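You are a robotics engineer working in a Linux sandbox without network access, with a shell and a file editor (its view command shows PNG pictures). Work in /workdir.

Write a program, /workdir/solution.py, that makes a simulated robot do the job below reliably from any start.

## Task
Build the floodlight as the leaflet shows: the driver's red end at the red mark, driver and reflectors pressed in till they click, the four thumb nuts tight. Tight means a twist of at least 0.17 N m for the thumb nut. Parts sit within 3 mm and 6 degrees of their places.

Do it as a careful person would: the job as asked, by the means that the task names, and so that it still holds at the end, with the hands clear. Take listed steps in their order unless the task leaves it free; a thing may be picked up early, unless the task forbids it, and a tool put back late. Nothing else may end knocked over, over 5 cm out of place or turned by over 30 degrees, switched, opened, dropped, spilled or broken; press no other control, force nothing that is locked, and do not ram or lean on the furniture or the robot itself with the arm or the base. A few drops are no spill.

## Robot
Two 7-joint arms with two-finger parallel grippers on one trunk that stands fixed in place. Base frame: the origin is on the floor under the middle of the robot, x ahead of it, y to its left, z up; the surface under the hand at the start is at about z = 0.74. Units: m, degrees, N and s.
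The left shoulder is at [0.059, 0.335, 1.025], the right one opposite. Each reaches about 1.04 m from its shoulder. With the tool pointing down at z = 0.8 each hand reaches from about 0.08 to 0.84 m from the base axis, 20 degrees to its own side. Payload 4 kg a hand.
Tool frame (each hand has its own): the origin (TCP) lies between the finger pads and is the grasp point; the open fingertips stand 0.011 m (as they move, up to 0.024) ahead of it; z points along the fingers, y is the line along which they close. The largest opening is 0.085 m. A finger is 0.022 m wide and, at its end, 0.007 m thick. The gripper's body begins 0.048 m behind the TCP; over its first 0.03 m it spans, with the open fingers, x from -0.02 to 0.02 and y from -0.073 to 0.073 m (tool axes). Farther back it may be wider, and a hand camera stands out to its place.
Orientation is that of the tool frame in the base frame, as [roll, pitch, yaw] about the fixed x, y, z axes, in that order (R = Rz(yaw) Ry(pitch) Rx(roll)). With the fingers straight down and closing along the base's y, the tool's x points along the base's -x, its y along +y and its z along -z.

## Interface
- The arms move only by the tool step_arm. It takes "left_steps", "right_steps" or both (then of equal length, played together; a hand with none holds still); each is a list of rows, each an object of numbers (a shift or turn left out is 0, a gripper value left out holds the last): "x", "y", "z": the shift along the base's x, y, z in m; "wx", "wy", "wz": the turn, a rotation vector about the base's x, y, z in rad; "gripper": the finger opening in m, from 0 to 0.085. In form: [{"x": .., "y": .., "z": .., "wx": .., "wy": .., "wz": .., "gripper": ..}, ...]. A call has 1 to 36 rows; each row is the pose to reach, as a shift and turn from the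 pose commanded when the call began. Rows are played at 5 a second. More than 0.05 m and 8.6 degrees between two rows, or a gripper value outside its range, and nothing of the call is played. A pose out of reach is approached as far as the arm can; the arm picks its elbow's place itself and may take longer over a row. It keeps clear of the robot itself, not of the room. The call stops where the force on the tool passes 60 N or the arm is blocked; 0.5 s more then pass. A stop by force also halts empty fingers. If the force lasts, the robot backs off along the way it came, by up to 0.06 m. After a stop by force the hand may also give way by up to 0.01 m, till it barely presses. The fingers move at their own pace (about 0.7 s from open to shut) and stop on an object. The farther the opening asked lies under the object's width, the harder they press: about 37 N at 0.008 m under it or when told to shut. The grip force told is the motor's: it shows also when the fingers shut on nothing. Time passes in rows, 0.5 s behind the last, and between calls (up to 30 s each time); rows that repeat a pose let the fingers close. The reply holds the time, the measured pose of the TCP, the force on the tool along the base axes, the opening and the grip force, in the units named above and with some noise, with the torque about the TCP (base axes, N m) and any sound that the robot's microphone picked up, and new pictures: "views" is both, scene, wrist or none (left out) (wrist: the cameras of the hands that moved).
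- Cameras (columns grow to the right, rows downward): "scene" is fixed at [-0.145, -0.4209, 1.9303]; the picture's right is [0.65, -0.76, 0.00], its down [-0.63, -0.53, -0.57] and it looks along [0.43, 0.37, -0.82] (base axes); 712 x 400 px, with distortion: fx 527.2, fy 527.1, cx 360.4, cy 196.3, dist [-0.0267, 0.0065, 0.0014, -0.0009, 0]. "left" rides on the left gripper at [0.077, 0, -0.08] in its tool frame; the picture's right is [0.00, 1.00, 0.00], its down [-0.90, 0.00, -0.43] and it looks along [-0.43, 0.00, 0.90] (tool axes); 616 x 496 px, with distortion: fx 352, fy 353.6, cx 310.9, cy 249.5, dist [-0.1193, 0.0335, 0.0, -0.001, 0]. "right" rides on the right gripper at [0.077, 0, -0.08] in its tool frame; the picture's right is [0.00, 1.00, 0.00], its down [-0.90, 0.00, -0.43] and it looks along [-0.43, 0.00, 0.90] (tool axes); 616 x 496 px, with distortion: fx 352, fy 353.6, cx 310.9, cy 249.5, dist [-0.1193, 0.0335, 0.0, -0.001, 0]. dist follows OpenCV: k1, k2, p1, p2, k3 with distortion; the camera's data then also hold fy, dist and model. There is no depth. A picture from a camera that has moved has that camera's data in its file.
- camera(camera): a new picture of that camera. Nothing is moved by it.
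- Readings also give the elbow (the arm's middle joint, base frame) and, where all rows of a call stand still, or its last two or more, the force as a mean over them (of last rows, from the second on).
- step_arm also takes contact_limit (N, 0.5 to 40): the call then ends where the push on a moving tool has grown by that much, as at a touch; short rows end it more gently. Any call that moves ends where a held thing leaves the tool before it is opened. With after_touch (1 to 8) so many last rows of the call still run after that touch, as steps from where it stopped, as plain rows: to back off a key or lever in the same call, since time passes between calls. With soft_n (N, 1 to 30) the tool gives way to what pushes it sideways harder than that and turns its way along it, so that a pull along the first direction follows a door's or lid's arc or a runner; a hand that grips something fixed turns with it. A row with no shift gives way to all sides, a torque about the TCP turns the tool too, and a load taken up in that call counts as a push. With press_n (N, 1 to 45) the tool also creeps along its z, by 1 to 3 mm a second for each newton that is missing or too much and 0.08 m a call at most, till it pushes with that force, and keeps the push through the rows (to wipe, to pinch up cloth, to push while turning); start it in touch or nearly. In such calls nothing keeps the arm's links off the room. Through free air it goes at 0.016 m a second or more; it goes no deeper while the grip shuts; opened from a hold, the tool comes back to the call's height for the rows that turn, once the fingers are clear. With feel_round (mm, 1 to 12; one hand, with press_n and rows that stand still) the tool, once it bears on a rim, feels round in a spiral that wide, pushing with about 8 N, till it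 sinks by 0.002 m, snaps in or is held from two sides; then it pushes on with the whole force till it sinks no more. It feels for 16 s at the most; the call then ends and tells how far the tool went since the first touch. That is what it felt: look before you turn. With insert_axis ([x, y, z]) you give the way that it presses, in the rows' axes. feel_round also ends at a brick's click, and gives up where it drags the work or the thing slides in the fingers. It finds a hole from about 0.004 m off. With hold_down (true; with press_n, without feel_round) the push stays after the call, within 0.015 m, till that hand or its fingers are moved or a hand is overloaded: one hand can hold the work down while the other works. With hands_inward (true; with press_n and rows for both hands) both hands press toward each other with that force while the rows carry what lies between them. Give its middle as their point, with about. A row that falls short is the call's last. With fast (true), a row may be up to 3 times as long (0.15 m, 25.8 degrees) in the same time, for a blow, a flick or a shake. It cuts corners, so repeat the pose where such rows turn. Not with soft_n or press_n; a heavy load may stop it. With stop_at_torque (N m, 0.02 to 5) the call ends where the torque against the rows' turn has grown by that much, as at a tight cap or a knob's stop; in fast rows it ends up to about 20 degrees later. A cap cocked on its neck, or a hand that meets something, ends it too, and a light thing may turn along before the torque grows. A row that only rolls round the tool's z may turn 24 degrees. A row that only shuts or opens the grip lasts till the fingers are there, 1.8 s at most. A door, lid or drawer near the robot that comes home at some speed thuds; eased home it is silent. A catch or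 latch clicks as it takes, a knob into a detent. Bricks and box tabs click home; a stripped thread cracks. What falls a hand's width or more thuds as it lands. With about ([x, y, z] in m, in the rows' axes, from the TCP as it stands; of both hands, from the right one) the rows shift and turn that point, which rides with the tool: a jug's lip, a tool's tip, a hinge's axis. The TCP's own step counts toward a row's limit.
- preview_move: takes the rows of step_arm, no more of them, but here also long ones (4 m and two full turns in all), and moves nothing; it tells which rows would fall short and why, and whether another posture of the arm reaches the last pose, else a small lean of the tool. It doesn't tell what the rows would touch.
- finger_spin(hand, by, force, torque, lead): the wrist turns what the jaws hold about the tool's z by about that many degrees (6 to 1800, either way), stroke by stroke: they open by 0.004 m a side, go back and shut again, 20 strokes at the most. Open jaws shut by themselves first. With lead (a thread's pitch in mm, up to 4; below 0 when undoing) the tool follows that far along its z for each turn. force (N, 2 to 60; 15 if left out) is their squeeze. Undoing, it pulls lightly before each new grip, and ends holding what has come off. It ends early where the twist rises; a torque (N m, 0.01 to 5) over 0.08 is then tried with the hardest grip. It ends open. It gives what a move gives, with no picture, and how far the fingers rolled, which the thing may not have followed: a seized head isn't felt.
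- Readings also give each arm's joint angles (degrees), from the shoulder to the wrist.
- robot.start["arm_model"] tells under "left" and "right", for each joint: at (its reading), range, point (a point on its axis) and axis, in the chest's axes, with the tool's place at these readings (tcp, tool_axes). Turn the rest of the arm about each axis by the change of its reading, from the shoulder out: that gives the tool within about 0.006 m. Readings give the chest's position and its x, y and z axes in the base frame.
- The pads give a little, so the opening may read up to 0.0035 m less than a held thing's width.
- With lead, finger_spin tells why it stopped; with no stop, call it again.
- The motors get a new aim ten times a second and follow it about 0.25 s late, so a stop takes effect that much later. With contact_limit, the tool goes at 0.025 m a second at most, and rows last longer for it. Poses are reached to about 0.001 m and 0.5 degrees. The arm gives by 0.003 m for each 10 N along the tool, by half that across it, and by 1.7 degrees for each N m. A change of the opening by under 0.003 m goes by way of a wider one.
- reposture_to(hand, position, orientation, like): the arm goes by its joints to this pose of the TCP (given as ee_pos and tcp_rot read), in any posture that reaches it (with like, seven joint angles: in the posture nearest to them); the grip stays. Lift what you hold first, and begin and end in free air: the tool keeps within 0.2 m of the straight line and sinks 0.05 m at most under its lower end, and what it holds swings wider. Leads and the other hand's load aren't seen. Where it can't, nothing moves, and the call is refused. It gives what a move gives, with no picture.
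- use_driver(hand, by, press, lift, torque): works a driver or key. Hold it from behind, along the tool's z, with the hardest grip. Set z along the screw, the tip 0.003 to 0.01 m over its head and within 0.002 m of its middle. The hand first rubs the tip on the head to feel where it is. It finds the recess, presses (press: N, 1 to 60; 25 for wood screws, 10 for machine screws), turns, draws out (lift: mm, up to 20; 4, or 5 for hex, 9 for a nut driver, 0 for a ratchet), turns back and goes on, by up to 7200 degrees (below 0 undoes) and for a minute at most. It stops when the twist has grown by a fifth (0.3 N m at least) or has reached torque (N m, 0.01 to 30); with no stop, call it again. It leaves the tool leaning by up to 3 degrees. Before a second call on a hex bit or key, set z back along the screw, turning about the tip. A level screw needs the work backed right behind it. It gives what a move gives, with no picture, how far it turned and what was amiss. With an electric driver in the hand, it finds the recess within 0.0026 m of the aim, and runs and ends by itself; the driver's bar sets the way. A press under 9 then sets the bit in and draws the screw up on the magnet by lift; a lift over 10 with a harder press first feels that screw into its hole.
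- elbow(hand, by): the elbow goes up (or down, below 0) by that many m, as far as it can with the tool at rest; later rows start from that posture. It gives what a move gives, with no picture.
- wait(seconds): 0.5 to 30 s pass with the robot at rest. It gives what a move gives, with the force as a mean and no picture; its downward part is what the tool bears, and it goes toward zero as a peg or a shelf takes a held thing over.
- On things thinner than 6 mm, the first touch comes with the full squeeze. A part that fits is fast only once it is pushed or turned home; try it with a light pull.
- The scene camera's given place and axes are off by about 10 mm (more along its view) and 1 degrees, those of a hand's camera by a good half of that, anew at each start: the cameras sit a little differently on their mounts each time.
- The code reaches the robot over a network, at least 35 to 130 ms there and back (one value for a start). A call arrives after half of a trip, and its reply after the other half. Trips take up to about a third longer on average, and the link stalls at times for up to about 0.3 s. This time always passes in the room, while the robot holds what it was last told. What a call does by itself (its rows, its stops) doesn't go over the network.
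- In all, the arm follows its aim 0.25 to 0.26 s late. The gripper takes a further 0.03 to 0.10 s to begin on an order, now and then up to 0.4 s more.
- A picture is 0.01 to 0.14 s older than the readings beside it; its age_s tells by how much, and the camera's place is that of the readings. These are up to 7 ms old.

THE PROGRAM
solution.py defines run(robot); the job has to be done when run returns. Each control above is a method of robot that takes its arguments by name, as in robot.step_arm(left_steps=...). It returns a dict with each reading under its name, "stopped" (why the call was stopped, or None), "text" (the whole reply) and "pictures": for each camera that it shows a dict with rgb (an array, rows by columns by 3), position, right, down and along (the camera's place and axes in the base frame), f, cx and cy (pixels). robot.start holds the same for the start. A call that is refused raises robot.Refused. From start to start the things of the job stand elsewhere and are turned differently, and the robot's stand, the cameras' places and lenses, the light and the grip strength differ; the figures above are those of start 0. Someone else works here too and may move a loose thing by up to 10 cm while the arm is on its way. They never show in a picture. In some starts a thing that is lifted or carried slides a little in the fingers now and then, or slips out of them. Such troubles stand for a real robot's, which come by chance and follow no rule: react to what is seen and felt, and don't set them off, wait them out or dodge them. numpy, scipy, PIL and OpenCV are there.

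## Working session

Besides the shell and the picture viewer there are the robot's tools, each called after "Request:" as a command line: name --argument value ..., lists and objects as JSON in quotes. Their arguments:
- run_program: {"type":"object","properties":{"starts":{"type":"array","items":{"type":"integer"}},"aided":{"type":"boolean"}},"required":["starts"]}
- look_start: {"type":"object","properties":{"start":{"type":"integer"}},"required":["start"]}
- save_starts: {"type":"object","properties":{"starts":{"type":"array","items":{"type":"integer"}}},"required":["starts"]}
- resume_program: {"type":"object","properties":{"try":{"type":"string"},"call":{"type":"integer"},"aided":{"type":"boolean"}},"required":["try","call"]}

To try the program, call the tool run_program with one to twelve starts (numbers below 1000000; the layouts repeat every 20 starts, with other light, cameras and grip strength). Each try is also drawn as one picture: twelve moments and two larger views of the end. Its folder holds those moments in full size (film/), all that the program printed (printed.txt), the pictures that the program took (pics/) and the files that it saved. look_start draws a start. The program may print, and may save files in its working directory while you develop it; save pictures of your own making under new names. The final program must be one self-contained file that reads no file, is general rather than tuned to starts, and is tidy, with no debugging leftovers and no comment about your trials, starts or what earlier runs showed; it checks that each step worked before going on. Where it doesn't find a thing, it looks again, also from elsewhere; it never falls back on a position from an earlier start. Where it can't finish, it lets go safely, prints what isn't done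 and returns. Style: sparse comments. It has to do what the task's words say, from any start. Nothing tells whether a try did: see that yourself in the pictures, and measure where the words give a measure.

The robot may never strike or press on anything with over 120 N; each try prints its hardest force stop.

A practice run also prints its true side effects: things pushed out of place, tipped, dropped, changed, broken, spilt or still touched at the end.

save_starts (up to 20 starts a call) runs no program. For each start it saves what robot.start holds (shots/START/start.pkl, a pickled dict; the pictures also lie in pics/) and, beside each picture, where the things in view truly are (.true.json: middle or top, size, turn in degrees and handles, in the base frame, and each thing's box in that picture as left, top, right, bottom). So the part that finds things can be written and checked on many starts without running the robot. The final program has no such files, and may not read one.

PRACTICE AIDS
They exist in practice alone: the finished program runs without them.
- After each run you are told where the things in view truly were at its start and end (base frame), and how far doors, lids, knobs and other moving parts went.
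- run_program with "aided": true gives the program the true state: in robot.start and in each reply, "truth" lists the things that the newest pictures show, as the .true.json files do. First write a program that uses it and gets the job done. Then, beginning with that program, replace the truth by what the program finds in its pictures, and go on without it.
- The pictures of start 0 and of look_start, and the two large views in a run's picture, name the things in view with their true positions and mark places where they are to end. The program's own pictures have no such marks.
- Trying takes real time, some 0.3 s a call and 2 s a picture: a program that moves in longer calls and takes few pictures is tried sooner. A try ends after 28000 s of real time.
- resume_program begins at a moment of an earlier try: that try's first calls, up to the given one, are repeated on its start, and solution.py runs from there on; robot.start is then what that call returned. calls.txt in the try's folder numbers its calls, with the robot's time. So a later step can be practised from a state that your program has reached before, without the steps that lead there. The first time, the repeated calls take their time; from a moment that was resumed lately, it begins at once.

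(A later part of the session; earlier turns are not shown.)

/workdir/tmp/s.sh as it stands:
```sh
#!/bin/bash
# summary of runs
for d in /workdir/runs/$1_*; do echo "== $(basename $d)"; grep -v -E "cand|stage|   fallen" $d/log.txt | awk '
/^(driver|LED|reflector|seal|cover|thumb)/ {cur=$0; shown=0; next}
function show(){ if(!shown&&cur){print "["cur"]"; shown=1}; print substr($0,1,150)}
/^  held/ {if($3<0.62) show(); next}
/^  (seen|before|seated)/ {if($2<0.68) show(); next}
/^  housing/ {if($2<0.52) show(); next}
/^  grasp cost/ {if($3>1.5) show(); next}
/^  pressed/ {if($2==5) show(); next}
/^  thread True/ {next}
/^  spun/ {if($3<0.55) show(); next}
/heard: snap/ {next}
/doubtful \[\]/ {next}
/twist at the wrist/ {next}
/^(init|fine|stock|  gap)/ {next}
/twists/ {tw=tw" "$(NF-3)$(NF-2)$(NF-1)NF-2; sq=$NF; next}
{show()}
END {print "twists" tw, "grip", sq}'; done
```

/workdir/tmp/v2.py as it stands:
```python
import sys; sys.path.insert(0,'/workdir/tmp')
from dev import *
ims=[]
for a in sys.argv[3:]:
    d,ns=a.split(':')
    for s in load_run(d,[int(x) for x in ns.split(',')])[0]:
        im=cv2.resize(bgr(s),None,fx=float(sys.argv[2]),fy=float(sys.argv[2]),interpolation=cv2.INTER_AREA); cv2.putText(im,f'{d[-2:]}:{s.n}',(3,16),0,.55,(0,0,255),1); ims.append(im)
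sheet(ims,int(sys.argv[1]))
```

Request:
run_program --starts '[71,72,73,74,75,76,77,78,79,80]'

```text
start 71: the program ran to its end; ended at 2735 s after 1025 calls; force stops 0; side effects: none; picture: runs/030_start71/film.png
truly, at the start (base frame, m): floodlight housing middle [0.404, 0.124, 0.772], turned -88.0 degrees; led module middle [0.445, -0.043, 0.759], turned -90.0 degrees; led module middle [0.445, -0.115, 0.759], turned -90.0 degrees; led module middle [0.445, -0.187, 0.759], turned -90.0 degrees; seal frame middle [0.316, 0.421, 0.76], turned -94.0 degrees; glazed cover middle [0.479, 0.41, 0.778], turned -94.0 degrees; led driver middle [0.504, -0.066, 0.758], turned -85.0 degrees; reflector cup middle [0.27, 0.051, 0.749], turned 5.0 degrees; reflector cup middle [0.381, -0.266, 0.749], turned -9.0 degrees; thumb nut middle [0.392, -0.047, 0.754], turned -27.0 degrees; thumb nut middle [0.342, -0.092, 0.754], turned -53.0 degrees; thumb nut middle [0.4, -0.165, 0.754], turned 89.0 degrees; thumb nut middle [0.462, -0.324, 0.748], turned 12.0 degrees; floodlight leaflet middle [0.705, 0.211, 0.873], turned -84.0 degrees; address label middle [0.545, -0.395, 0.815], turned -90.0 degrees; label feeder middle [0.571, -0.395, 0.777], turned -90.0 degrees
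truly, at the end (base frame, m): floodlight housing middle [0.403, 0.124, 0.772], turned -89.0 degrees; led module middle [0.367, 0.123, 0.763], turned -89.0 degrees; led module middle [0.367, 0.074, 0.763], turned -89.0 degrees; seal frame middle [0.389, 0.124, 0.788], turned -89.0 degrees; glazed cover middle [0.389, 0.124, 0.811], turned -89.0 degrees; led driver middle [0.425, 0.125, 0.77], turned -89.0 degrees; reflector cup middle [0.365, 0.174, 0.776], turned 45.0 degrees; reflector cup middle [0.367, 0.074, 0.776], turned 50.0 degrees; reflector cup middle [0.367, 0.123, 0.776], turned 6.0 degrees; thumb nut middle [0.451, 0.039, 0.805], turned -6.0 degrees; thumb nut middle [0.326, 0.209, 0.805], turned -18.0 degrees; thumb nut middle [0.448, 0.211, 0.805], turned 116.0 degrees; thumb nut middle [0.329, 0.037, 0.805], turned -1.0 degrees; red banana plug middle [0.469, -0.71, 0.746], turned 0.0 degrees; floodlight cover board middle [0.391, 0.416, 0.749], turned -94.0 degrees; red banana plug middle [0.511, -0.71, 0.746], turned 0.0 degrees
Looking again: the thumb nut is no longer between the fingers.
Looking again: the thumb nut is no longer between the fingers.
Looking again: the thumb nut is no longer between the fingers.
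Looking again: the thumb nut is no longer between the fingers.
Looking again: the thumb nut is no longer between the fingers.
Looking again: the thumb nut is no longer between the fingers.
Looking again: the thumb nut is no longer between the fingers.
Looking again: the thumb nut is no longer between the fingers.
Looking again: the thumb nut is no longer between the fingers.
Looking again: the hand met something over the thumb nut.
The floodlight is built.

start 72: the program ran to its end; ended at 1781 s after 586 calls; force stops 0; side effects: none; picture: runs/030_start72/film.png
truly, at the start (base frame, m): floodlight housing middle [0.546, 0.185, 0.772], turned -89.0 degrees; led module middle [0.545, 0.007, 0.759], turned -90.0 degrees; led module middle [0.545, -0.065, 0.759], turned -90.0 degrees; led module middle [0.545, -0.137, 0.759], turned -90.0 degrees; seal frame middle [0.409, 0.451, 0.76], turned -90.0 degrees; glazed cover middle [0.601, 0.413, 0.778], turned 86.0 degrees; led driver middle [0.61, -0.026, 0.758], turned 84.0 degrees; reflector cup middle [0.402, -0.251, 0.749], turned -16.0 degrees; reflector cup middle [0.609, -0.22, 0.749], turned 38.0 degrees; reflector cup middle [0.363, -0.022, 0.755], turned -65.0 degrees; thumb nut middle [0.465, 0.032, 0.754], turned 145.0 degrees; thumb nut middle [0.468, -0.065, 0.754], turned -23.0 degrees; thumb nut middle [0.426, -0.089, 0.754], turned 4.0 degrees; thumb nut middle [0.484, -0.22, 0.748], turned -112.0 degrees; floodlight parts board middle [0.505, -0.065, 0.747], turned -90.0 degrees; address label middle [0.645, -0.345, 0.815], turned -90.0 degrees
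truly, at the end (base frame, m): floodlight housing middle [0.546, 0.185, 0.772], turned -89.0 degrees; led module middle [0.51, 0.235, 0.763], turned -90.0 degrees; led module middle [0.511, 0.185, 0.763], turned -90.0 degrees; led module middle [0.511, 0.135, 0.763], turned -90.0 degrees; seal frame middle [0.533, 0.185, 0.788], turned -90.0 degrees; glazed cover middle [0.532, 0.185, 0.811], turned 90.0 degrees; led driver middle [0.568, 0.186, 0.77], turned -89.0 degrees; reflector cup middle [0.511, 0.185, 0.776], turned 14.0 degrees; reflector cup middle [0.511, 0.135, 0.776], turned 39.0 degrees; reflector cup middle [0.51, 0.235, 0.776], turned -42.0 degrees; thumb nut middle [0.472, 0.099, 0.805], turned 159.0 degrees; thumb nut middle [0.47, 0.271, 0.805], turned 31.0 degrees; thumb nut middle [0.594, 0.1, 0.805], turned 38.0 degrees; thumb nut middle [0.592, 0.272, 0.805], turned -54.0 degrees; floodlight cover board middle [0.485, 0.452, 0.749], turned -90.0 degrees; red banana plug middle [0.569, -0.66, 0.746], turned 0.0 degrees
The floodlight is built.

start 73: the program ran to its end; ended at 1860 s after 629 calls; force stops 0; side effects: none; picture: runs/030_start73/film.png
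truly, at the start (base frame, m): floodlight housing middle [0.495, 0.176, 0.772], turned -85.0 degrees; led module middle [0.495, 0.007, 0.759], turned -90.0 degrees; led module middle [0.495, -0.065, 0.759], turned -90.0 degrees; led module middle [0.495, -0.137, 0.759], turned -90.0 degrees; seal frame middle [0.369, 0.502, 0.76], turned -89.0 degrees; glazed cover middle [0.561, 0.468, 0.778], turned -78.0 degrees; led driver middle [0.567, -0.065, 0.758], turned -90.0 degrees; reflector cup middle [0.316, 0.106, 0.749], turned 33.0 degrees; reflector cup middle [0.285, -0.204, 0.749], turned -96.0 degrees; reflector cup middle [0.356, 0.021, 0.755], turned -129.0 degrees; thumb nut middle [0.289, 0.168, 0.748], turned -90.0 degrees; thumb nut middle [0.347, -0.038, 0.754], turned 90.0 degrees; thumb nut middle [0.389, -0.078, 0.754], turned 72.0 degrees; thumb nut middle [0.277, -0.138, 0.748], turned 178.0 degrees; address label middle [0.595, -0.345, 0.815], turned -90.0 degrees; label feeder middle [0.621, -0.345, 0.777], turned -90.0 degrees
truly, at the end (base frame, m): floodlight housing middle [0.494, 0.177, 0.772], turned -86.0 degrees; led module middle [0.454, 0.224, 0.763], turned -86.0 degrees; led module middle [0.457, 0.175, 0.763], turned -86.0 degrees; led module middle [0.461, 0.124, 0.763], turned -86.0 degrees; seal frame middle [0.48, 0.175, 0.788], turned -86.0 degrees; glazed cover middle [0.479, 0.177, 0.811], turned -86.0 degrees; led driver middle [0.515, 0.179, 0.77], turned -86.0 degrees; reflector cup middle [0.461, 0.124, 0.776], turned 51.0 degrees; reflector cup middle [0.454, 0.224, 0.776], turned -54.0 degrees; reflector cup middle [0.457, 0.175, 0.776], turned -109.0 degrees; thumb nut middle [0.534, 0.266, 0.805], turned -38.0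 degrees; thumb nut middle [0.547, 0.095, 0.805], turned 125.0 degrees; thumb nut middle [0.413, 0.257, 0.805], turned 110.0 degrees; thumb nut middle [0.425, 0.086, 0.805], turned -82.0 degrees; floodlight cover board middle [0.445, 0.503, 0.749], turned -89.0 degrees; red banana plug middle [0.519, -0.66, 0.746], turned 0.0 degrees
Looking again: the driver is no longer between the fingers.
The floodlight is built.

start 74: the program ran to its end; ended at 1747 s after 603 calls; force stops 0; side effects: none; picture: runs/030_start74/film.png
truly, at the start (base frame, m): floodlight housing middle [0.467, 0.196, 0.772], turned 155.0 degrees; led module middle [0.545, 0.007, 0.759], turned -90.0 degrees; led module middle [0.545, -0.065, 0.759], turned -90.0 degrees; led module middle [0.545, -0.137, 0.759], turned -90.0 degrees; seal frame middle [0.405, 0.483, 0.76], turned -89.0 degrees; glazed cover middle [0.607, 0.533, 0.778], turned 88.0 degrees; led driver middle [0.617, -0.065, 0.758], turned -90.0 degrees; reflector cup middle [0.514, -0.238, 0.749], turned 172.0 degrees; reflector cup middle [0.431, -0.058, 0.755], turned 0.0 degrees; reflector cup middle [0.424, -0.155, 0.755], turned -89.0 degrees; thumb nut middle [0.435, 0.004, 0.754], turned 122.0 degrees; thumb nut middle [0.355, -0.031, 0.754], turned -15.0 degrees; thumb nut middle [0.328, -0.103, 0.748], turned -105.0 degrees; thumb nut middle [0.433, -0.224, 0.748], turned -133.0 degrees; address label middle [0.645, -0.345, 0.815], turned -90.0 degrees; floodlight parts board middle [0.505, -0.065, 0.747], turned -90.0 degrees
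truly, at the end (base frame, m): floodlight housing middle [0.467, 0.196, 0.772], turned 154.0 degrees; led module middle [0.527, 0.208, 0.763], turned -26.0 degrees; led module middle [0.483, 0.229, 0.763], turned -26.0 degrees; led module middle [0.437, 0.25, 0.763], turned -26.0 degrees; seal frame middle [0.473, 0.21, 0.788], turned -26.0 degrees; glazed cover middle [0.473, 0.21, 0.811], turned 154.0 degrees; led driver middle [0.457, 0.177, 0.77], turned 154.0 degrees; reflector cup middle [0.437, 0.25, 0.776], turned -109.0 degrees; reflector cup middle [0.483, 0.229, 0.776], turned 78.0 degrees; reflector cup middle [0.527, 0.208, 0.776], turned -2.0 degrees; thumb nut middle [0.369, 0.192, 0.805], turned 150.0 degrees; thumb nut middle [0.524, 0.117, 0.805], turned 14.0 degrees; thumb nut middle [0.422, 0.302, 0.805], turned 20.0 degrees; thumb nut middle [0.577, 0.227, 0.805], turned -95.0 degrees; floodlight cover board middle [0.481, 0.485, 0.749], turned -89.0 degrees; red banana plug middle [0.569, -0.66, 0.746], turned 0.0 degrees
The floodlight is built.

start 75: the program ran to its end; ended at 1884 s after 642 calls; force stops 0; side effects: none; picture: runs/030_start75/film.png
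truly, at the start (base frame, m): floodlight housing middle [0.507, 0.035, 0.772], turned -175.0 degrees; led module middle [0.496, -0.136, 0.759], turned -91.0 degrees; led module middle [0.495, -0.208, 0.759], turned -91.0 degrees; led module middle [0.493, -0.28, 0.759], turned -91.0 degrees; seal frame middle [0.384, 0.323, 0.76], turned -85.0 degrees; glazed cover middle [0.547, 0.337, 0.778], turned -85.0 degrees; led driver middle [0.587, -0.178, 0.758], turned -74.0 degrees; reflector cup middle [0.71, -0.214, 0.749], turned -11.0 degrees; reflector cup middle [0.453, -0.431, 0.749], turned -25.0 degrees; reflector cup middle [0.423, -0.362, 0.749], turned 11.0 degrees; thumb nut middle [0.398, -0.136, 0.754], turned -144.0 degrees; thumb nut middle [0.347, -0.178, 0.754], turned 89.0 degrees; thumb nut middle [0.386, -0.238, 0.754], turned -75.0 degrees; thumb nut middle [0.356, -0.414, 0.748], turned -125.0 degrees; address label middle [0.595, -0.495, 0.815], turned -90.0 degrees; label feeder middle [0.621, -0.495, 0.777], turned -90.0 degrees
truly, at the end (base frame, m): floodlight housing middle [0.507, 0.034, 0.772], turned -175.0 degrees; led module middle [0.554, 0.074, 0.763], turned 5.0 degrees; led module middle [0.504, 0.07, 0.763], turned 5.0 degrees; led module middle [0.454, 0.065, 0.763], turned 5.0 degrees; seal frame middle [0.507, 0.048, 0.788], turned -175.0 degrees; glazed cover middle [0.506, 0.047, 0.811], turned -175.0 degrees; led driver middle [0.509, 0.012, 0.77], turned -175.0 degrees; reflector cup middle [0.454, 0.065, 0.776], turned 137.0 degrees; reflector cup middle [0.554, 0.074, 0.776], turned 114.0 degrees; reflector cup middle [0.504, 0.07, 0.776], turned 144.0 degrees; thumb nut middle [0.415, 0.101, 0.805], turned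 -125.0 degrees; thumb nut middle [0.586, 0.117, 0.805], turned -29.0 degrees; thumb nut middle [0.426, -0.021, 0.805], turned -66.0 degrees; address label middle [0.595, -0.495, 0.815], turned -90.0 degrees; label feeder middle [0.621, -0.495, 0.777], turned -90.0 degrees; red banana plug middle [0.519, -0.81, 0.746], turned 0.0 degrees
Looking again: the driver is no longer between the fingers.
The floodlight is built.

start 76: the program ran to its end; ended at 1798 s after 607 calls; force stops 0; side effects: none; picture: runs/030_start76/film.png
truly, at the start (base frame, m): floodlight housing middle [0.369, 0.154, 0.772], turned -109.0 degrees; led module middle [0.435, -0.056, 0.759], turned -91.0 degrees; led module middle [0.435, -0.128, 0.759], turned -91.0 degrees; led module middle [0.434, -0.2, 0.759], turned -91.0 degrees; seal frame middle [0.317, 0.433, 0.76], turned -88.0 degrees; glazed cover middle [0.481, 0.437, 0.778], turned -88.0 degrees; led driver middle [0.589, -0.152, 0.752], turned 75.0 degrees; reflector cup middle [0.541, 0.193, 0.749], turned -20.0 degrees; reflector cup middle [0.308, -0.307, 0.749], turned -127.0 degrees; reflector cup middle [0.35, -0.136, 0.755], turned 59.0 degrees; thumb nut middle [0.388, -0.068, 0.754], turned -82.0 degrees; thumb nut middle [0.253, -0.095, 0.754], turned -40.0 degrees; thumb nut middle [0.286, -0.153, 0.754], turned 89.0 degrees; thumb nut middle [0.361, -0.221, 0.754], turned 33.0 degrees; address label middle [0.545, -0.395, 0.815], turned -90.0 degrees; label feeder middle [0.571, -0.395, 0.777], turned -90.0 degrees
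truly, at the end (base frame, m): floodlight housing middle [0.369, 0.154, 0.772], turned -109.0 degrees; led module middle [0.318, 0.119, 0.763], turned -109.0 degrees; led module middle [0.351, 0.213, 0.763], turned -109.0 degrees; led module middle [0.334, 0.166, 0.763], turned -109.0 degrees; seal frame middle [0.356, 0.159, 0.788], turned -109.0 degrees; glazed cover middle [0.356, 0.159, 0.811], turned -109.0 degrees; led driver middle [0.389, 0.147, 0.77], turned -109.0 degrees; reflector cup middle [0.334, 0.166, 0.776], turned -55.0 degrees; reflector cup middle [0.318, 0.119, 0.776], turned -109.0 degrees; reflector cup middle [0.351, 0.213, 0.776], turned 63.0 degrees; thumb nut middle [0.385, 0.057, 0.805], turned -64.0 degrees; thumb nut middle [0.441, 0.22, 0.805], turned 65.0 degrees; thumb nut middle [0.326, 0.26, 0.805], turned 161.0 degrees; thumb nut middle [0.27, 0.097, 0.805], turned 86.0 degrees; floodlight cover board middle [0.393, 0.435, 0.749], turned -88.0 degrees; red banana plug middle [0.469, -0.71, 0.746], turned 0.0 degrees
The floodlight is built.

start 77: the program ran to its end; ended at 1676 s after 554 calls; force stops 0; side effects: none; picture: runs/030_start77/film.png
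truly, at the start (base frame, m): floodlight housing middle [0.481, 0.262, 0.772], turned 3.0 degrees; led module middle [0.495, 0.057, 0.759], turned -90.0 degrees; led module middle [0.495, -0.015, 0.759], turned -90.0 degrees; led module middle [0.495, -0.087, 0.759], turned -90.0 degrees; seal frame middle [0.364, 0.518, 0.76], turned -84.0 degrees; glazed cover middle [0.568, 0.498, 0.778], turned -85.0 degrees; led driver middle [0.572, 0.019, 0.758], turned -48.0 degrees; reflector cup middle [0.341, -0.188, 0.749], turned 39.0 degrees; reflector cup middle [0.429, 0.058, 0.755], turned 164.0 degrees; reflector cup middle [0.561, -0.099, 0.755], turned -177.0 degrees; thumb nut middle [0.336, 0.135, 0.748], turned 56.0 degrees; thumb nut middle [0.338, 0.048, 0.754], turned -65.0 degrees; thumb nut middle [0.347, -0.042, 0.754], turned 90.0 degrees; thumb nut middle [0.474, -0.166, 0.748], turned 53.0 degrees; address label middle [0.595, -0.295, 0.815], turned -90.0 degrees; floodlight parts board middle [0.455, -0.015, 0.747], turned -90.0 degrees
truly, at the end (base frame, m): floodlight housing middle [0.481, 0.26, 0.772], turned 4.0 degrees; led module middle [0.533, 0.227, 0.763], turned 4.0 degrees; led module middle [0.433, 0.221, 0.763], turned 4.0 degrees; led module middle [0.483, 0.224, 0.763], turned 4.0 degrees; seal frame middle [0.482, 0.246, 0.788], turned 4.0 degrees; glazed cover middle [0.481, 0.246, 0.811], turned 3.0 degrees; led driver middle [0.479, 0.282, 0.77], turned 3.0 degrees; reflector cup middle [0.483, 0.224, 0.776], turned 163.0 degrees; reflector cup middle [0.433, 0.221, 0.776], turned -94.0 degrees; reflector cup middle [0.533, 0.227, 0.776], turned -76.0 degrees; thumb nut middle [0.392, 0.301, 0.805], turned 101.0 degrees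; thumb nut middle [0.399, 0.18, 0.805], turned -35.0 degrees; thumb nut middle [0.563, 0.312, 0.805], turned 149.0 degrees; thumb nut middle [0.571, 0.19, 0.805], turned 82.0 degrees; floodlight cover board middle [0.439, 0.526, 0.749], turned -84.0 degrees; red banana plug middle [0.519, -0.61, 0.746], turned 0.0 degrees
The floodlight is built.

start 78: the program ran to its end; ended at 2346 s after 795 calls; force stops 0; side effects: none; picture: runs/030_start78/film.png
truly, at the start (base frame, m): floodlight housing middle [0.521, 0.176, 0.772], turned -96.0 degrees; led module middle [0.495, 0.007, 0.759], turned -90.0 degrees; led module middle [0.495, -0.065, 0.759], turned -90.0 degrees; led module middle [0.495, -0.137, 0.759], turned -90.0 degrees; seal frame middle [0.397, 0.519, 0.76], turned -93.0 degrees; glazed cover middle [0.593, 0.573, 0.777], turned -6.0 degrees; led driver middle [0.575, -0.084, 0.758], turned 52.0 degrees; reflector cup middle [0.373, -0.253, 0.749], turned -103.0 degrees; reflector cup middle [0.315, 0.188, 0.749], turned 20.0 degrees; reflector cup middle [0.443, -0.209, 0.749], turned 39.0 degrees; thumb nut middle [0.293, 0.106, 0.748], turned 81.0 degrees; thumb nut middle [0.313, -0.061, 0.754], turned -166.0 degrees; thumb nut middle [0.306, -0.13, 0.754], turned -177.0 degrees; thumb nut middle [0.278, -0.181, 0.748], turned 31.0 degrees; address label middle [0.595, -0.345, 0.815], turned -90.0 degrees; floodlight parts board middle [0.455, -0.065, 0.747], turned -90.0 degrees
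truly, at the end (base frame, m): floodlight housing middle [0.52, 0.174, 0.772], turned -96.0 degrees; led module middle [0.489, 0.229, 0.763], turned -96.0 degrees; led module middle [0.485, 0.179, 0.763], turned -96.0 degrees; led module middle [0.479, 0.129, 0.763], turned -96.0 degrees; seal frame middle [0.506, 0.177, 0.788], turned -96.0 degrees; glazed cover middle [0.505, 0.177, 0.811], turned -96.0 degrees; led driver middle [0.542, 0.172, 0.77], turned -96.0 degrees; reflector cup middle [0.485, 0.179, 0.776], turned -81.0 degrees; reflector cup middle [0.489, 0.229, 0.776], turned 13.0 degrees; reflector cup middle [0.479, 0.129, 0.776], turned 48.0 degrees; thumb nut middle [0.557, 0.084, 0.805], turned 104.0 degrees; thumb nut middle [0.576, 0.255, 0.805], turned -49.0 degrees; thumb nut middle [0.436, 0.097, 0.805], turned -148.0 degrees; thumb nut middle [0.455, 0.268, 0.805], turned 121.0 degrees; floodlight cover board middle [0.472, 0.515, 0.749], turned -93.0 degrees; red banana plug middle [0.519, -0.66, 0.746], turned 0.0 degrees
Looking again: the left hand lost its part.
Looking again: the fingers met something beside the LED module.
Looking again: the fingers met something beside the LED module.
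Looking again: the fingers did not close on the LED module.
The floodlight is built.

start 79: the program ran to its end; ended at 1743 s after 575 calls; force stops 0; side effects: none; picture: runs/030_start79/film.png
truly, at the start (base frame, m): floodlight housing middle [0.387, 0.201, 0.772], turned 19.0 degrees; led module middle [0.455, 0.021, 0.759], turned -93.0 degrees; led module middle [0.451, -0.051, 0.759], turned -93.0 degrees; led module middle [0.448, -0.123, 0.759], turned -93.0 degrees; seal frame middle [0.325, 0.508, 0.76], turned -89.0 degrees; glazed cover middle [0.54, 0.589, 0.775], turned -18.0 degrees; led driver middle [0.526, -0.076, 0.758], turned -104.0 degrees; reflector cup middle [0.388, -0.117, 0.755], turned -176.0 degrees; reflector cup middle [0.294, -0.248, 0.749], turned -41.0 degrees; reflector cup middle [0.277, -0.017, 0.755], turned -89.0 degrees; thumb nut middle [0.354, 0.016, 0.754], turned 58.0 degrees; thumb nut middle [0.388, -0.055, 0.754], turned -42.0 degrees; thumb nut middle [0.302, -0.071, 0.754], turned 87.0 degrees; thumb nut middle [0.271, -0.119, 0.754], turned -72.0 degrees; address label middle [0.545, -0.345, 0.815], turned -90.0 degrees; floodlight leaflet middle [0.756, 0.192, 0.873], turned -88.0 degrees
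truly, at the end (base frame, m): floodlight housing middle [0.387, 0.203, 0.772], turned 18.0 degrees; led module middle [0.351, 0.153, 0.763], turned -162.0 degrees; led module middle [0.399, 0.169, 0.763], turned -162.0 degrees; led module middle [0.446, 0.184, 0.763], turned 18.0 degrees; seal frame middle [0.392, 0.19, 0.788], turned -162.0 degrees; glazed cover middle [0.392, 0.19, 0.811], turned -162.0 degrees; led driver middle [0.38, 0.224, 0.77], turned 19.0 degrees; reflector cup middle [0.399, 0.169, 0.776], turned 134.0 degrees; reflector cup middle [0.351, 0.153, 0.776], turned -75.0 degrees; reflector cup middle [0.446, 0.184, 0.776], turned -117.0 degrees; thumb nut middle [0.291, 0.22, 0.805], turned 91.0 degrees; thumb nut middle [0.329, 0.104, 0.805], turned -23.0 degrees; thumb nut middle [0.454, 0.274, 0.805], turned 143.0 degrees; thumb nut middle [0.493, 0.159, 0.805], turned 40.0 degrees; floodlight cover board middle [0.401, 0.509, 0.749], turned -89.0 degrees; red banana plug middle [0.469, -0.66, 0.746], turned 0.0 degrees
The floodlight is built.

start 80: the program ran to its end; ended at 1801 s after 636 calls; force stops 0; side effects: none; picture: runs/030_start80/film.png
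truly, at the start (base frame, m): floodlight housing middle [0.363, 0.185, 0.772], turned 4.0 degrees; led module middle [0.445, -0.021, 0.759], turned -90.0 degrees; led module middle [0.444, -0.093, 0.759], turned -90.0 degrees; led module middle [0.444, -0.165, 0.759], turned -90.0 degrees; seal frame middle [0.342, 0.429, 0.76], turned -75.0 degrees; glazed cover middle [0.501, 0.471, 0.778], turned -75.0 degrees; led driver middle [0.373, -0.113, 0.758], turned -99.0 degrees; reflector cup middle [0.369, -0.021, 0.755], turned 90.0 degrees; reflector cup middle [0.366, -0.286, 0.749], turned 167.0 degrees; reflector cup middle [0.621, -0.139, 0.749], turned 123.0 degrees; thumb nut middle [0.333, 0.057, 0.748], turned -43.0 degrees; thumb nut middle [0.32, -0.018, 0.754], turned -164.0 degrees; thumb nut middle [0.259, -0.061, 0.754], turned 18.0 degrees; thumb nut middle [0.253, -0.171, 0.754], turned 68.0 degrees; address label middle [0.545, -0.395, 0.815], turned -90.0 degrees; label feeder middle [0.571, -0.395, 0.777], turned -90.0 degrees
truly, at the end (base frame, m): floodlight housing middle [0.361, 0.186, 0.772], turned 3.0 degrees; led module middle [0.413, 0.153, 0.763], turned 3.0 degrees; led module middle [0.313, 0.147, 0.763], turned 3.0 degrees; led module middle [0.364, 0.15, 0.763], turned 3.0 degrees; seal frame middle [0.363, 0.172, 0.788], turned -177.0 degrees; glazed cover middle [0.362, 0.171, 0.811], turned -177.0 degrees; led driver middle [0.36, 0.208, 0.77], turned 3.0 degrees; reflector cup middle [0.413, 0.153, 0.776], turned 138.0 degrees; reflector cup middle [0.313, 0.147, 0.776], turned -76.0 degrees; reflector cup middle [0.364, 0.15, 0.776], turned -133.0 degrees; thumb nut middle [0.28, 0.106, 0.805], turned 2.0 degrees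; thumb nut middle [0.444, 0.237, 0.805], turned -122.0 degrees; thumb nut middle [0.273, 0.228, 0.805], turned -28.0 degrees; thumb nut middle [0.451, 0.116, 0.805], turned 123.0 degrees; floodlight cover board middle [0.416, 0.449, 0.749], turned -75.0 degrees; red banana plug middle [0.469, -0.71, 0.746], turned 0.0 degrees
The floodlight is built.
```

```bash
cd /workdir; tmp/s.sh 030 | cut -c1-170
```

```text
== 030_start71
[LED module right 1.66 call 164]
  grasp cost 1.66 wind 110 room 0.003
  grasp cost 1.79 wind 111 room 0.003
[thumb nut left 0.04 call 492]
  held 129 0.61 [ 1.9 -0.4  0.   0.6  0.6 -0. ] 
[thumb nut right 0.19 call 542]
  before 0.05 [ 0.  -0.4 -0.   1.6  1.3  0. ]
Looking again: the thumb nut is no longer between the fingers.
[thumb nut right 20.86 call 582]
  grasp cost 20.86 wind 181 room 0.0
  seen 0.61 93 [ 483.9 -381.5  742.1] -0.0 tilt 5.0 
  grasp cost 18.36 wind 181 room -0.002
  turning right 0.62 lean 15 (np.float64(9.998879213844264), 0) waist [ 8.  -0.  19.7] open 0.033 room 0.012
  before 0.09 [ 0.2 -0.  -0.1 -0.3 -0.5  0. ]
Looking again: the thumb nut is no longer between the fingers.
[thumb nut right 50.63 call 622]
  grasp cost 50.63 wind 181 room -0.004
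  seen 0.51 78 [ 482.8 -381.6  742.1] 172.5 tilt 1.6 
  grasp cost 50.63 wind 181 room -0.004
  turning right 0.53 lean 15 (np.float64(14.999999999999998), 0) waist [ 4.   0.  19.7] open 0.033 room 0.012
  before 0.24 [ 0.1 -0.5  0.3  2.9 -3.2 -0. ]
Looking again: the thumb nut is no longer between the fingers.
[thumb nut right 49.59 call 660]
  grasp cost 49.59 wind 181 room -0.002
  seen 0.54 82 [ 482.3 -382.2  740. ] 0.0 tilt 4.3 
  grasp cost 42.52 wind 1 room -0.002
  turning right 0.53 lean 15 (np.float64(15.000000000000002), 0) waist [ 0.   0.  19.7] open 0.033 room 0.012
  before 0.25 [-0.4  0.6 -0.7 -5.6 -5.9 -0. ]
Looking again: the thumb nut is no longer between the fingers.
[thumb nut right 41.49 call 700]
  grasp cost 41.49 wind 181 room -0.004
  seen 0.57 87 [ 483.6 -381.4  742.4] 172.5 tilt 3.6 
  grasp cost 50.63 wind 181 room -0.004
  turning right 0.53 lean 15 (np.float64(15.000000000000005), 0) waist [ 4.   0.  19.7] open 0.033 room 0.012
  before 0.25 [ 0.2 -0.3 -0.3  0.5  1.3 -0. ]
Looking again: the thumb nut is no longer between the fingers.
[thumb nut right 23.2 call 739]
  grasp cost 23.2 wind 181 room -0.004
  seen 0.53 81 [ 482.4 -380.7  740.8] -0.0 tilt 2.9 
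  grasp cost 39.15 wind 181 room 0.0
  turning right 0.53 lean 15 (np.float64(14.999999999999998), 0) waist [ 4.  -0.  19.7] open 0.033 room 0.012
  before 0.25 [ 0.1 -0.  -0.7 -0.7  1.8 -0. ]
Looking again: the thumb nut is no longer between the fingers.
[thumb nut right 50.63 call 779]
  grasp cost 50.63 wind 181 room -0.004
  seen 0.53 81 [ 481.7 -381.1  739.9] -0.0 tilt 3.0 
  grasp cost 43.55 wind 1 room -0.004
  turning right 0.53 lean 15 (np.float64(14.999999999999996), 0) waist [ 0.   0.  19.7] open 0.033 room 0.012
  before 0.22 [-0.1 -0.1  0.3 -4.  -3.7  0. ]
Looking again: the thumb nut is no longer between the fingers.
[thumb nut right 23.2 call 820]
  grasp cost 23.2 wind 181 room -0.004
  seen 0.53 81 [ 482.9 -381.2  740.9] 172.5 tilt 1.2 
  grasp cost 41.49 wind 181 room -0.004
  turning right 0.53 lean 15 (np.float64(14.999999999999996), 0) waist [ 4.   0.  19.7] open 0.033 room 0.012
  before 0.25 [ 0.2  0.1  0.1 -0.6  0.7 -0. ]
Looking again: the thumb nut is no longer between the fingers.
[thumb nut right 23.2 call 859]
  grasp cost 23.2 wind 181 room -0.004
  seen 0.54 82 [ 484.1 -380.7  742.2] 172.6 tilt 5.9 
  grasp cost 18.36 wind 179 room -0.002
  turning right 0.59 lean 15 (np.float64(9.43887142205643), 0) waist [ 4.   0.  19.7] open 0.033 room 0.012
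  before 0.13 [ 0.   0.4 -0.4  0.4  0.7  0. ]
Looking again: the thumb nut is no longer between the fingers.
[thumb nut right 39.15 call 897]
  grasp cost 39.15 wind 181 room 0.0
  seen 0.58 88 [ 483.4 -382.   741.6] -0.1 tilt 4.3 
  grasp cost 50.63 wind 181 room -0.004
  turning right 0.53 lean 15 (np.float64(14.999999999999996), 0) waist [-0.  -0.  19.7] open 0.033 room 0.012
Looking again: the hand met something over the thumb nut.
[thumb nut right 24.7 call 934]
  grasp cost 24.7 wind 181 room 0.0
  seen 0.59 90 [ 483.8 -381.5  743.7] -0.0 tilt 3.4 
  grasp cost 48.45 wind 181 room -0.004
  turning left 1.43 lean 55 (np.float64(55.000000000000014), 0) waist [-4.  -0.  19.7] open 0.033 room 0.012
  set down 0.08 [ 420. -276.  746.]
  examined [ 421.3 -276.1  753. ] [289, 290, 291, 292, 293] 1.24 (1, array([ 419.9, -275.8,  748.1]), '')
[thumb nut right 0.02 call 968]
The floodlight is built.
twists 0.26,0.34,0.33]5 0.19,0.26,0.36]10 0.25,0.37,0.3]6 0.17,0.16,0.1]10 grip 27.7
== 030_start72
[thumb nut left 1.34 call 526]
The floodlight is built.
twists 0.23,0.26,0.25]10 0.25,0.18,0.1]10 0.14,0.15,0.17]10 0.08,0.05,0.14]10 grip 23.1
== 030_start73
[driver left 0.04 call 55]
  before 0.08 [  0.2   0.2  -0.3  -0.9  -0.  -10.6]
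Looking again: the driver is no longer between the fingers.
[thumb nut left 2.26 call 574]
  grasp cost 2.26 wind 65 room 0.002
  grasp cost 1.72 wind 67 room 0.003
  housing 0.44 201 [ -0.8  -0.8  -0.2   0.1   0.2 -11. ]
The floodlight is built.
twists [0.25,0.37,0.34]3 0.21,0.33,0.22]10 0.28,0.22,0.41]7 [0.32,0.38,0.42]3 grip 37.4
== 030_start74
[reflector right 1.3 call 267]
  held 83 0.59 [ 0.1  0.1  0.   1.4 -0.4  0. ] 
[cover left 0.26 call 342]
  housing 0.51 252 [ 0.  -0.  -0.   0.  -0.  -0.5]
  housing 0.51 246 [ 0.   0.   0.1 -0.   0.  -0. ]
  housing 0.46 206 [-0.1  0.   0.1  0.  -0.1  0.6]
[thumb nut left 0.11 call 433]
  housing 0.45 166 [ 0.2 -0.6 -0.1  0.  -0.2  6.4]
  housing 0.46 159 [-0.  -0.1 -0.   0.1 -0.2 -1.3]
[thumb nut left 3.69 call 540]
  grasp cost 3.69 wind 59 room 0.001
  grasp cost 2.08 wind 59 room 0.002
  housing 0.51 279 [-0.3  0.2  0.2  0.2 -0.2  1.6]
  housing 0.48 197 [-0.3 -0.1  0.2  0.1  0.   2.9]
  housing 0.47 175 [-0.  -0.1  0.1  0.  -0.1  2.4]
The floodlight is built.
twists 0.27,0.37,0.36]4 0.29,0.32,0.35]4 0.29,0.24,0.38]5 0.35,0.24,0.45]6 grip 41.8
== 030_start75
[driver right 0.33 call 53]
  before 0.12 [0.7 0.  1.1 3.  1.4 4.3]
Looking again: the driver is no longer between the fingers.
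[driver right 1.46 call 92]
  grasp cost 1.57 wind 87 room 0.004
[thumb nut left 0.03 call 579]
The floodlight is built.
twists 0.16,0.4,0.4]5 0.3,0.31,0.39]4 0.27,0.28,0.36]10 0.21,0.33,0.45]10 grip 33.6
== 030_start76
[driver right 2.42 call 55]
  grasp cost 2.42 wind 303 room 0.003
  grasp cost 2.59 wind 303 room 0.003
[LED module left 0.12 call 89]
  !! 120 stopped in row 6 (left hand): it sank and bears again, or is held from two sides; the commanded pose is now the measured one ['the left tool 
  pressed 5 [ 0.3 -0.  -1.  -6.  -3.1  0.7] [ 0.5 -0.4  0.7] False
[LED module left 1.69 call 165]
  grasp cost 1.69 wind 136 room 0.003
[reflector left 0.07 call 199]
  held 63 0.58 [-0.2  0.2 -0.   0.1  0.8 -0. ] 
[reflector left 0.52 call 263]
  held 81 0.61 [-1.2  0.4 -0.   1.1  1.6 -0. ] 
  held 82 0.55 [ 0.1 -0.1  0.  -0.2 -2.2 -0. ] 
[thumb nut right 4.48 call 538]
  grasp cost 4.48 wind 110 room 0.001
  grasp cost 3.76 wind 111 room 0.001
The floodlight is built.
twists 0.06,0.08,-0.01]10 0.07,0.07,0.02]10 -0.02,0.15,0.27]10 0.13,0.08,0.05]10 grip 21.1
== 030_start77
[thumb nut left 0.03 call 506]
The floodlight is built.
twists [0.41,0.41,0.44]3 0.33,0.36,0.29]4 0.34,0.41,0.41]6 0.35,0.29,0.31]5 grip 41.0
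== 030_start78
[LED module left 0.07 call 90]
  !! 104 stopped in row 16 (left hand): the held thing left the tool; the commanded pose is now the measured one ['stopped in row 16 (left hand): the 
Looking again: the left hand lost its part.
[LED module left 16.66 call 134]
  grasp cost 16.66 wind 102 room -0.002
  grasp cost 17.28 wind 102 room -0.002
  turning left 6.41 lean 0 (np.float64(0.0), 0) waist [ 0.   0.  20.5] open 0.044 room 0.0011
Looking again: the fingers met something beside the LED module.
[LED module left 21.34 call 174]
  grasp cost 21.34 wind 102 room -0.002
  grasp cost 21.49 wind 102 room -0.002
  turning left 10.75 lean 15 (np.float64(-14.999999999999998), 0) waist [ 0. -0. 22.] open 0.044 room 0.0018
Looking again: the fingers met something beside the LED module.
  doubtful [array([493.2, -64.9, 747.6]), array([ 491.4, -140.5,  741.1])] oddments [[0.29, -0.08], [0.31, -0.09], [0.31, -0.04], [0.56, -0.53], [0.53
  examined [493.3 -65.  757.2] [78, 79, 80, 81, 82] 1.17 (2, array([495.7, -65.8, 757.3]), '')
  examined [ 491.4 -140.5  750.5] [83, 84, 85, 86, 87] 1.27 (0, array([ 495.8, -137.6,  757.5]), '')
[LED module left 23.45 call 235]
  grasp cost 23.45 wind 103 room -0.002
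  grasp cost 22.96 wind 102 room -0.002
  turning left 11.9 lean 15 (np.float64(14.999999999999998), 0) waist [ 8.1 -3.5 27.3] open 0.044 room 0.0009
Looking again: the fingers did not close on the LED module.
[LED module left 23.94 call 276]
  grasp cost 23.94 wind 106 room -0.002
  grasp cost 23.84 wind 106 room -0.002
  turning left 8.15 lean 35 (np.float64(34.999999999999986), 0) waist [-8.  -0.  20.5] open 0.048 room 0.0008
  set down 0.49 [500.  332.  746.1]
  examined [500.  331.7 753. ] [106, 107, 108, 109, 110] 1.22 (0, array([500.4, 332.3, 744. ]), '')
[cover left 0.11 call 537]
  housing 0.5 263 [ 0.2  0.2 -0.  -0.  -0.  -0.3]
  housing 0.47 240 [ 0.1 -0.1  0.1 -0.   0.   0.6]
[thumb nut left 1.04 call 735]
  housing 0.51 216 [-0.6 -0.5  0.3  0.5 -0.2  0.7]
The floodlight is built.
twists 0.28,0.35,0.35]4 0.35,0.34,0.31]10 0.24,0.37,0.37]6 0.3,0.33,0.35]5 grip 27.7
== 030_start79
[thumb nut left 0.87 call 518]
The floodlight is built.
twists 0.33,0.24,0.37]10 0.37,0.26,0.41]7 0.29,0.25,0.38]4 [0.31,0.29,0.32]3 grip 30.3
== 030_start80
[cover left 0.3 call 348]
  housing 0.51 220 [-0.1 -0.1 -0.   0.   0.   1.9]
[thumb nut right 1.52 call 508]
  grasp cost 1.52 wind 54 room 0.004
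  grasp cost 1.92 wind 54 room 0.003
[thumb nut left 12.21 call 571]
  grasp cost 12.21 wind 159 room -0.0
  grasp cost 1.91 wind 122 room 0.002
The floodlight is built.
twists 0.1,0.05,0.11]10 0.09,0.07,-0.07]10 0.07,0.04,0.03]10 -0.04,0.09,0.03]10 grip 21.3
```

```bash
cd /workdir; grep -E "cand|seen|before|turning" runs/030_start71/log.txt | tail -n 42 | head -22 | cut -c1-150; grep -E "cand LED|seen|before|turning|gap" runs/030_start78/log.txt | sed -n 9,40p | cut -c1-150; grep twists runs/030_start{76,80}/log.txt
```

```text
   cand thumb nut 1.16 226 [426.5 185.9 743. ] 0.0 0 0.0 False
   cand thumb nut 1.12 218 [288.3 219.9 745. ] 1.0 15 1.0 False
   cand thumb nut 1.12 225 [284.4 212.6 743. ] 0.0 0 0.0 False
   cand thumb nut 1.11 215 [ 483.1 -380.5  742.6] 0.96 73 1.0 True
   cand thumb nut 0.74 228 [ 482.6 -381.1  740.7] 0.67 51 0.58 True
  seen 0.53 81 [ 481.7 -381.1  739.9] -0.0 tilt 3.0 
  turning right 0.53 lean 15 (np.float64(14.999999999999996), 0) waist [ 0.   0.  19.7] open 0.033 room 0.012
  before 0.22 [-0.1 -0.1  0.3 -4.  -3.7  0. ]
   cand housing 0.71 238 [390.  122.7 739.6] 0.87 942 0.81 True
   cand thumb nut 1.16 240 [292.8 202.5 743. ] 0.0 0 0.0 False
   cand thumb nut 1.09 230 [ 482.4 -381.   741.7] 0.91 69 1.0 True
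   cand thumb nut 0.78 243 [ 482.6 -381.3  741.1] 0.71 54 0.58 True
  seen 0.53 81 [ 482.9 -381.2  740.9] 172.5 tilt 1.2 
  turning right 0.53 lean 15 (np.float64(14.999999999999996), 0) waist [ 4.   0.  19.7] open 0.033 room 0.012
  before 0.25 [ 0.2  0.1  0.1 -0.6  0.7 -0. ]
   cand housing 0.75 253 [389.9 122.9 739.4] 0.85 917 0.87 True
   cand thumb nut 1.08 249 [ 482.3 -380.9  741. ] 0.91 69 0.92 True
   cand thumb nut 0.71 258 [ 482.7 -381.2  742.5] 0.61 46 0.58 True
  seen 0.54 82 [ 484.1 -380.7  742.2] 172.6 tilt 5.9 
  turning right 0.59 lean 15 (np.float64(9.43887142205643), 0) waist [ 4.   0.  19.7] open 0.033 room 0.012
  before 0.13 [ 0.   0.4 -0.4  0.4  0.7  0. ]
   cand housing 0.68 268 [389.8 122.6 739.8] 0.89 934 0.76 True
   cand LED module 1.08 13 [496.1  12.5 756. ] 0.88 98 0.75 True
   cand LED module 1.06 14 [501.9   5.8 756.5] 0.9 101 0.38 True
   cand LED module 0.85 15 [495.3   1.8 755.7] 0.87 97 0.0 True
   cand LED module 1.05 16 [489.8   8.8 754.5] 0.86 96 0.5 True
   cand LED module 0.94 17 [501.2   4.1 758.2] 1.0 97 0.42 True
   cand LED module 1.06 8 [500.1 -67.4 755.9] 0.9 101 0.42 True
   cand LED module 1.16 9 [497.7 -66.3 760.7] 0.81 91 1.0 True
   cand LED module 1.22 10 [498.9 -68.5 756.7] 0.9 101 1.0 True
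   cand LED module 0.75 11 [499.9 -67.5 761.9] 0.92 103 0.0 False
   cand LED module 1.21 13 [496.5 -59.9 755.4] 0.86 96 1.0 True
   cand LED module 1.12 14 [501.9 -66.4 757.3] 1.0 112 0.58 True
   cand LED module 1.15 15 [495.5 -71.8 755.8] 0.9 101 0.92 True
   cand LED module 0.96 16 [489.8 -65.6 755.5] 0.98 110 0.29 True
   cand LED module 1.22 17 [501.1 -67.9 757.8] 1.0 112 0.83 True
   cand LED module 1.1 8 [ 500.  -139.4  755.9] 0.86 96 0.54 True
   cand LED module 1.14 9 [ 498.4 -139.4  758.7] 0.84 94 1.0 True
   cand LED module 1.18 10 [ 498.5 -141.6  755.8] 0.82 92 1.0 True
   cand LED module 0.91 11 [ 498.6 -140.8  752.4] 0.97 109 0.0 True
   cand LED module 1.19 13 [ 495.6 -133.3  756.9] 0.95 106 1.0 True
   cand LED module 1.21 14 [ 502.  -138.3  757.9] 1.0 112 0.83 True
   cand LED module 1.24 15 [ 495.9 -143.9  756.6] 0.91 102 1.0 True
   cand LED module 1.09 16 [ 489.7 -138.6  755.9] 0.91 102 0.33 True
   cand LED module 1.19 17 [ 501.  -140.3  757.6] 1.0 112 1.0 True
   cand LED module 1.27 4 [494.7   7.6 752.3] 1.0 112 1.0 True
   cand LED module 1.22 10 [495.6 -65.5 754.3] 0.9 101 1.0 True
   cand LED module 1.18 10 [ 495.6 -138.   753.9] 0.83 93 1.0 True
  seen 0.87 298 [574.8 -83.2 746.4] 52.1 tilt 1.1 
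  before 0.85 [-0.3  0.  -0.4 10.7  3.8 -0.3]
  gap 0.0261 27.7 [-0.9  0.1 -0.1]
   cand LED module 1.28 33 [495.    7.7 753.6] 1.0 112 1.0 True
  seen 0.98 219 [495.    7.6 754.2] 90.1 tilt 0.2 
  before 0.93 [  0.7  -0.1  -0.4  -7.7 -27.8  -1.4]
runs/030_start76/log.txt:  twists [0.22, 0.2, 0.22, 0.22, 0.2, 0.12, 0.17, 0.06, 0.08, -0.01] 20.8
runs/030_start76/log.txt:  twists [0.24, 0.28, 0.27, 0.21, 0.16, 0.15, 0.13, 0.07, 0.07, 0.02] 21.0
runs/030_start76/log.txt:  twists [0.22, 0.19, 0.16, 0.18, 0.1, 0.13, 0.13, -0.02, 0.15, 0.27] 20.6
runs/030_start76/log.txt:  twists [0.28, 0.23, 0.27, 0.19, 0.18, 0.15, 0.1, 0.13, 0.08, 0.05] 21.1
runs/030_start80/log.txt:  twists [0.19, 0.18, 0.11, 0.18, 0.18, 0.14, 0.14, 0.1, 0.05, 0.11] 21.7
runs/030_start80/log.txt:  twists [0.18, 0.22, 0.19, 0.08, 0.18, 0.11, 0.05, 0.09, 0.07, -0.07] 21.4
runs/030_start80/log.txt:  twists [0.17, 0.31, 0.14, 0.21, 0.18, 0.11, 0.13, 0.07, 0.04, 0.03] 21.8
runs/030_start80/log.txt:  twists [0.2, 0.26, 0.17, 0.2, 0.21, 0.16, 0.13, -0.04, 0.09, 0.03] 21.3
```

```bash
cd /workdir && sed -n '/call 134/,/examined \[500/p' runs/030_start78/log.txt | grep -B1 -E "seen|before|gap" | grep -v "^--" | cut -c1-130;  python3 tmp/v2.py 3 0.9 030_start71:227,228,229 030_start78:48,49,50
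```

```text
   cand LED module 1.23 49 [506.1 234.9 757.9] 1.0 112 1.0 True
  seen 1.0 224 [506.1 234.8 758.1] 89.4 tilt 0.4 
  turning left 6.41 lean 0 (np.float64(0.0), 0) waist [ 0.   0.  20.5] open 0.044 room 0.0011
  before 0.99 [ 0.3 -0.2 -0.5 -0.3 -6.1  1.5]
   cand LED module 1.07 64 [506.1 234.8 758.4] 0.87 97 0.71 True
  seen 0.93 209 [506.  234.9 757.9] 89.6 tilt 0.2 
  turning left 10.75 lean 15 (np.float64(-14.999999999999998), 0) waist [ 0. -0. 22.] open 0.044 room 0.0018
  before 0.95 [ 0.7  0.3 -0.8  1.3 -7.8  1.8]
   cand LED module 1.26 89 [505.9 235.1 758. ] 0.99 111 1.0 True
  seen 1.0 223 [506.  235.1 757.6] 89.5 tilt 0.8 
  turning left 11.9 lean 15 (np.float64(14.999999999999998), 0) waist [ 8.1 -3.5 27.3] open 0.044 room 0.0009
  before 0.94 [  0.1  -0.    0.1  -7.2 -19.4   5.3]
  gap 0.0285 0.4 [ 0.6 -0.7  1.8]
   cand LED module 1.14 104 [502.2 234.8 757.8] 1.0 112 1.0 True
  seen 0.99 221 [502.1 234.8 758.3] 93.5 tilt 0.4 
  turning left 8.15 lean 35 (np.float64(34.999999999999986), 0) waist [-8.  -0.  20.5] open 0.048 room 0.0008
  before 0.86 [ 0.2  0.2  0.1 -6.1 -2.2 -2.6]
  gap 0.0401 27.3 [-0.1 -1.2  0.2]
```

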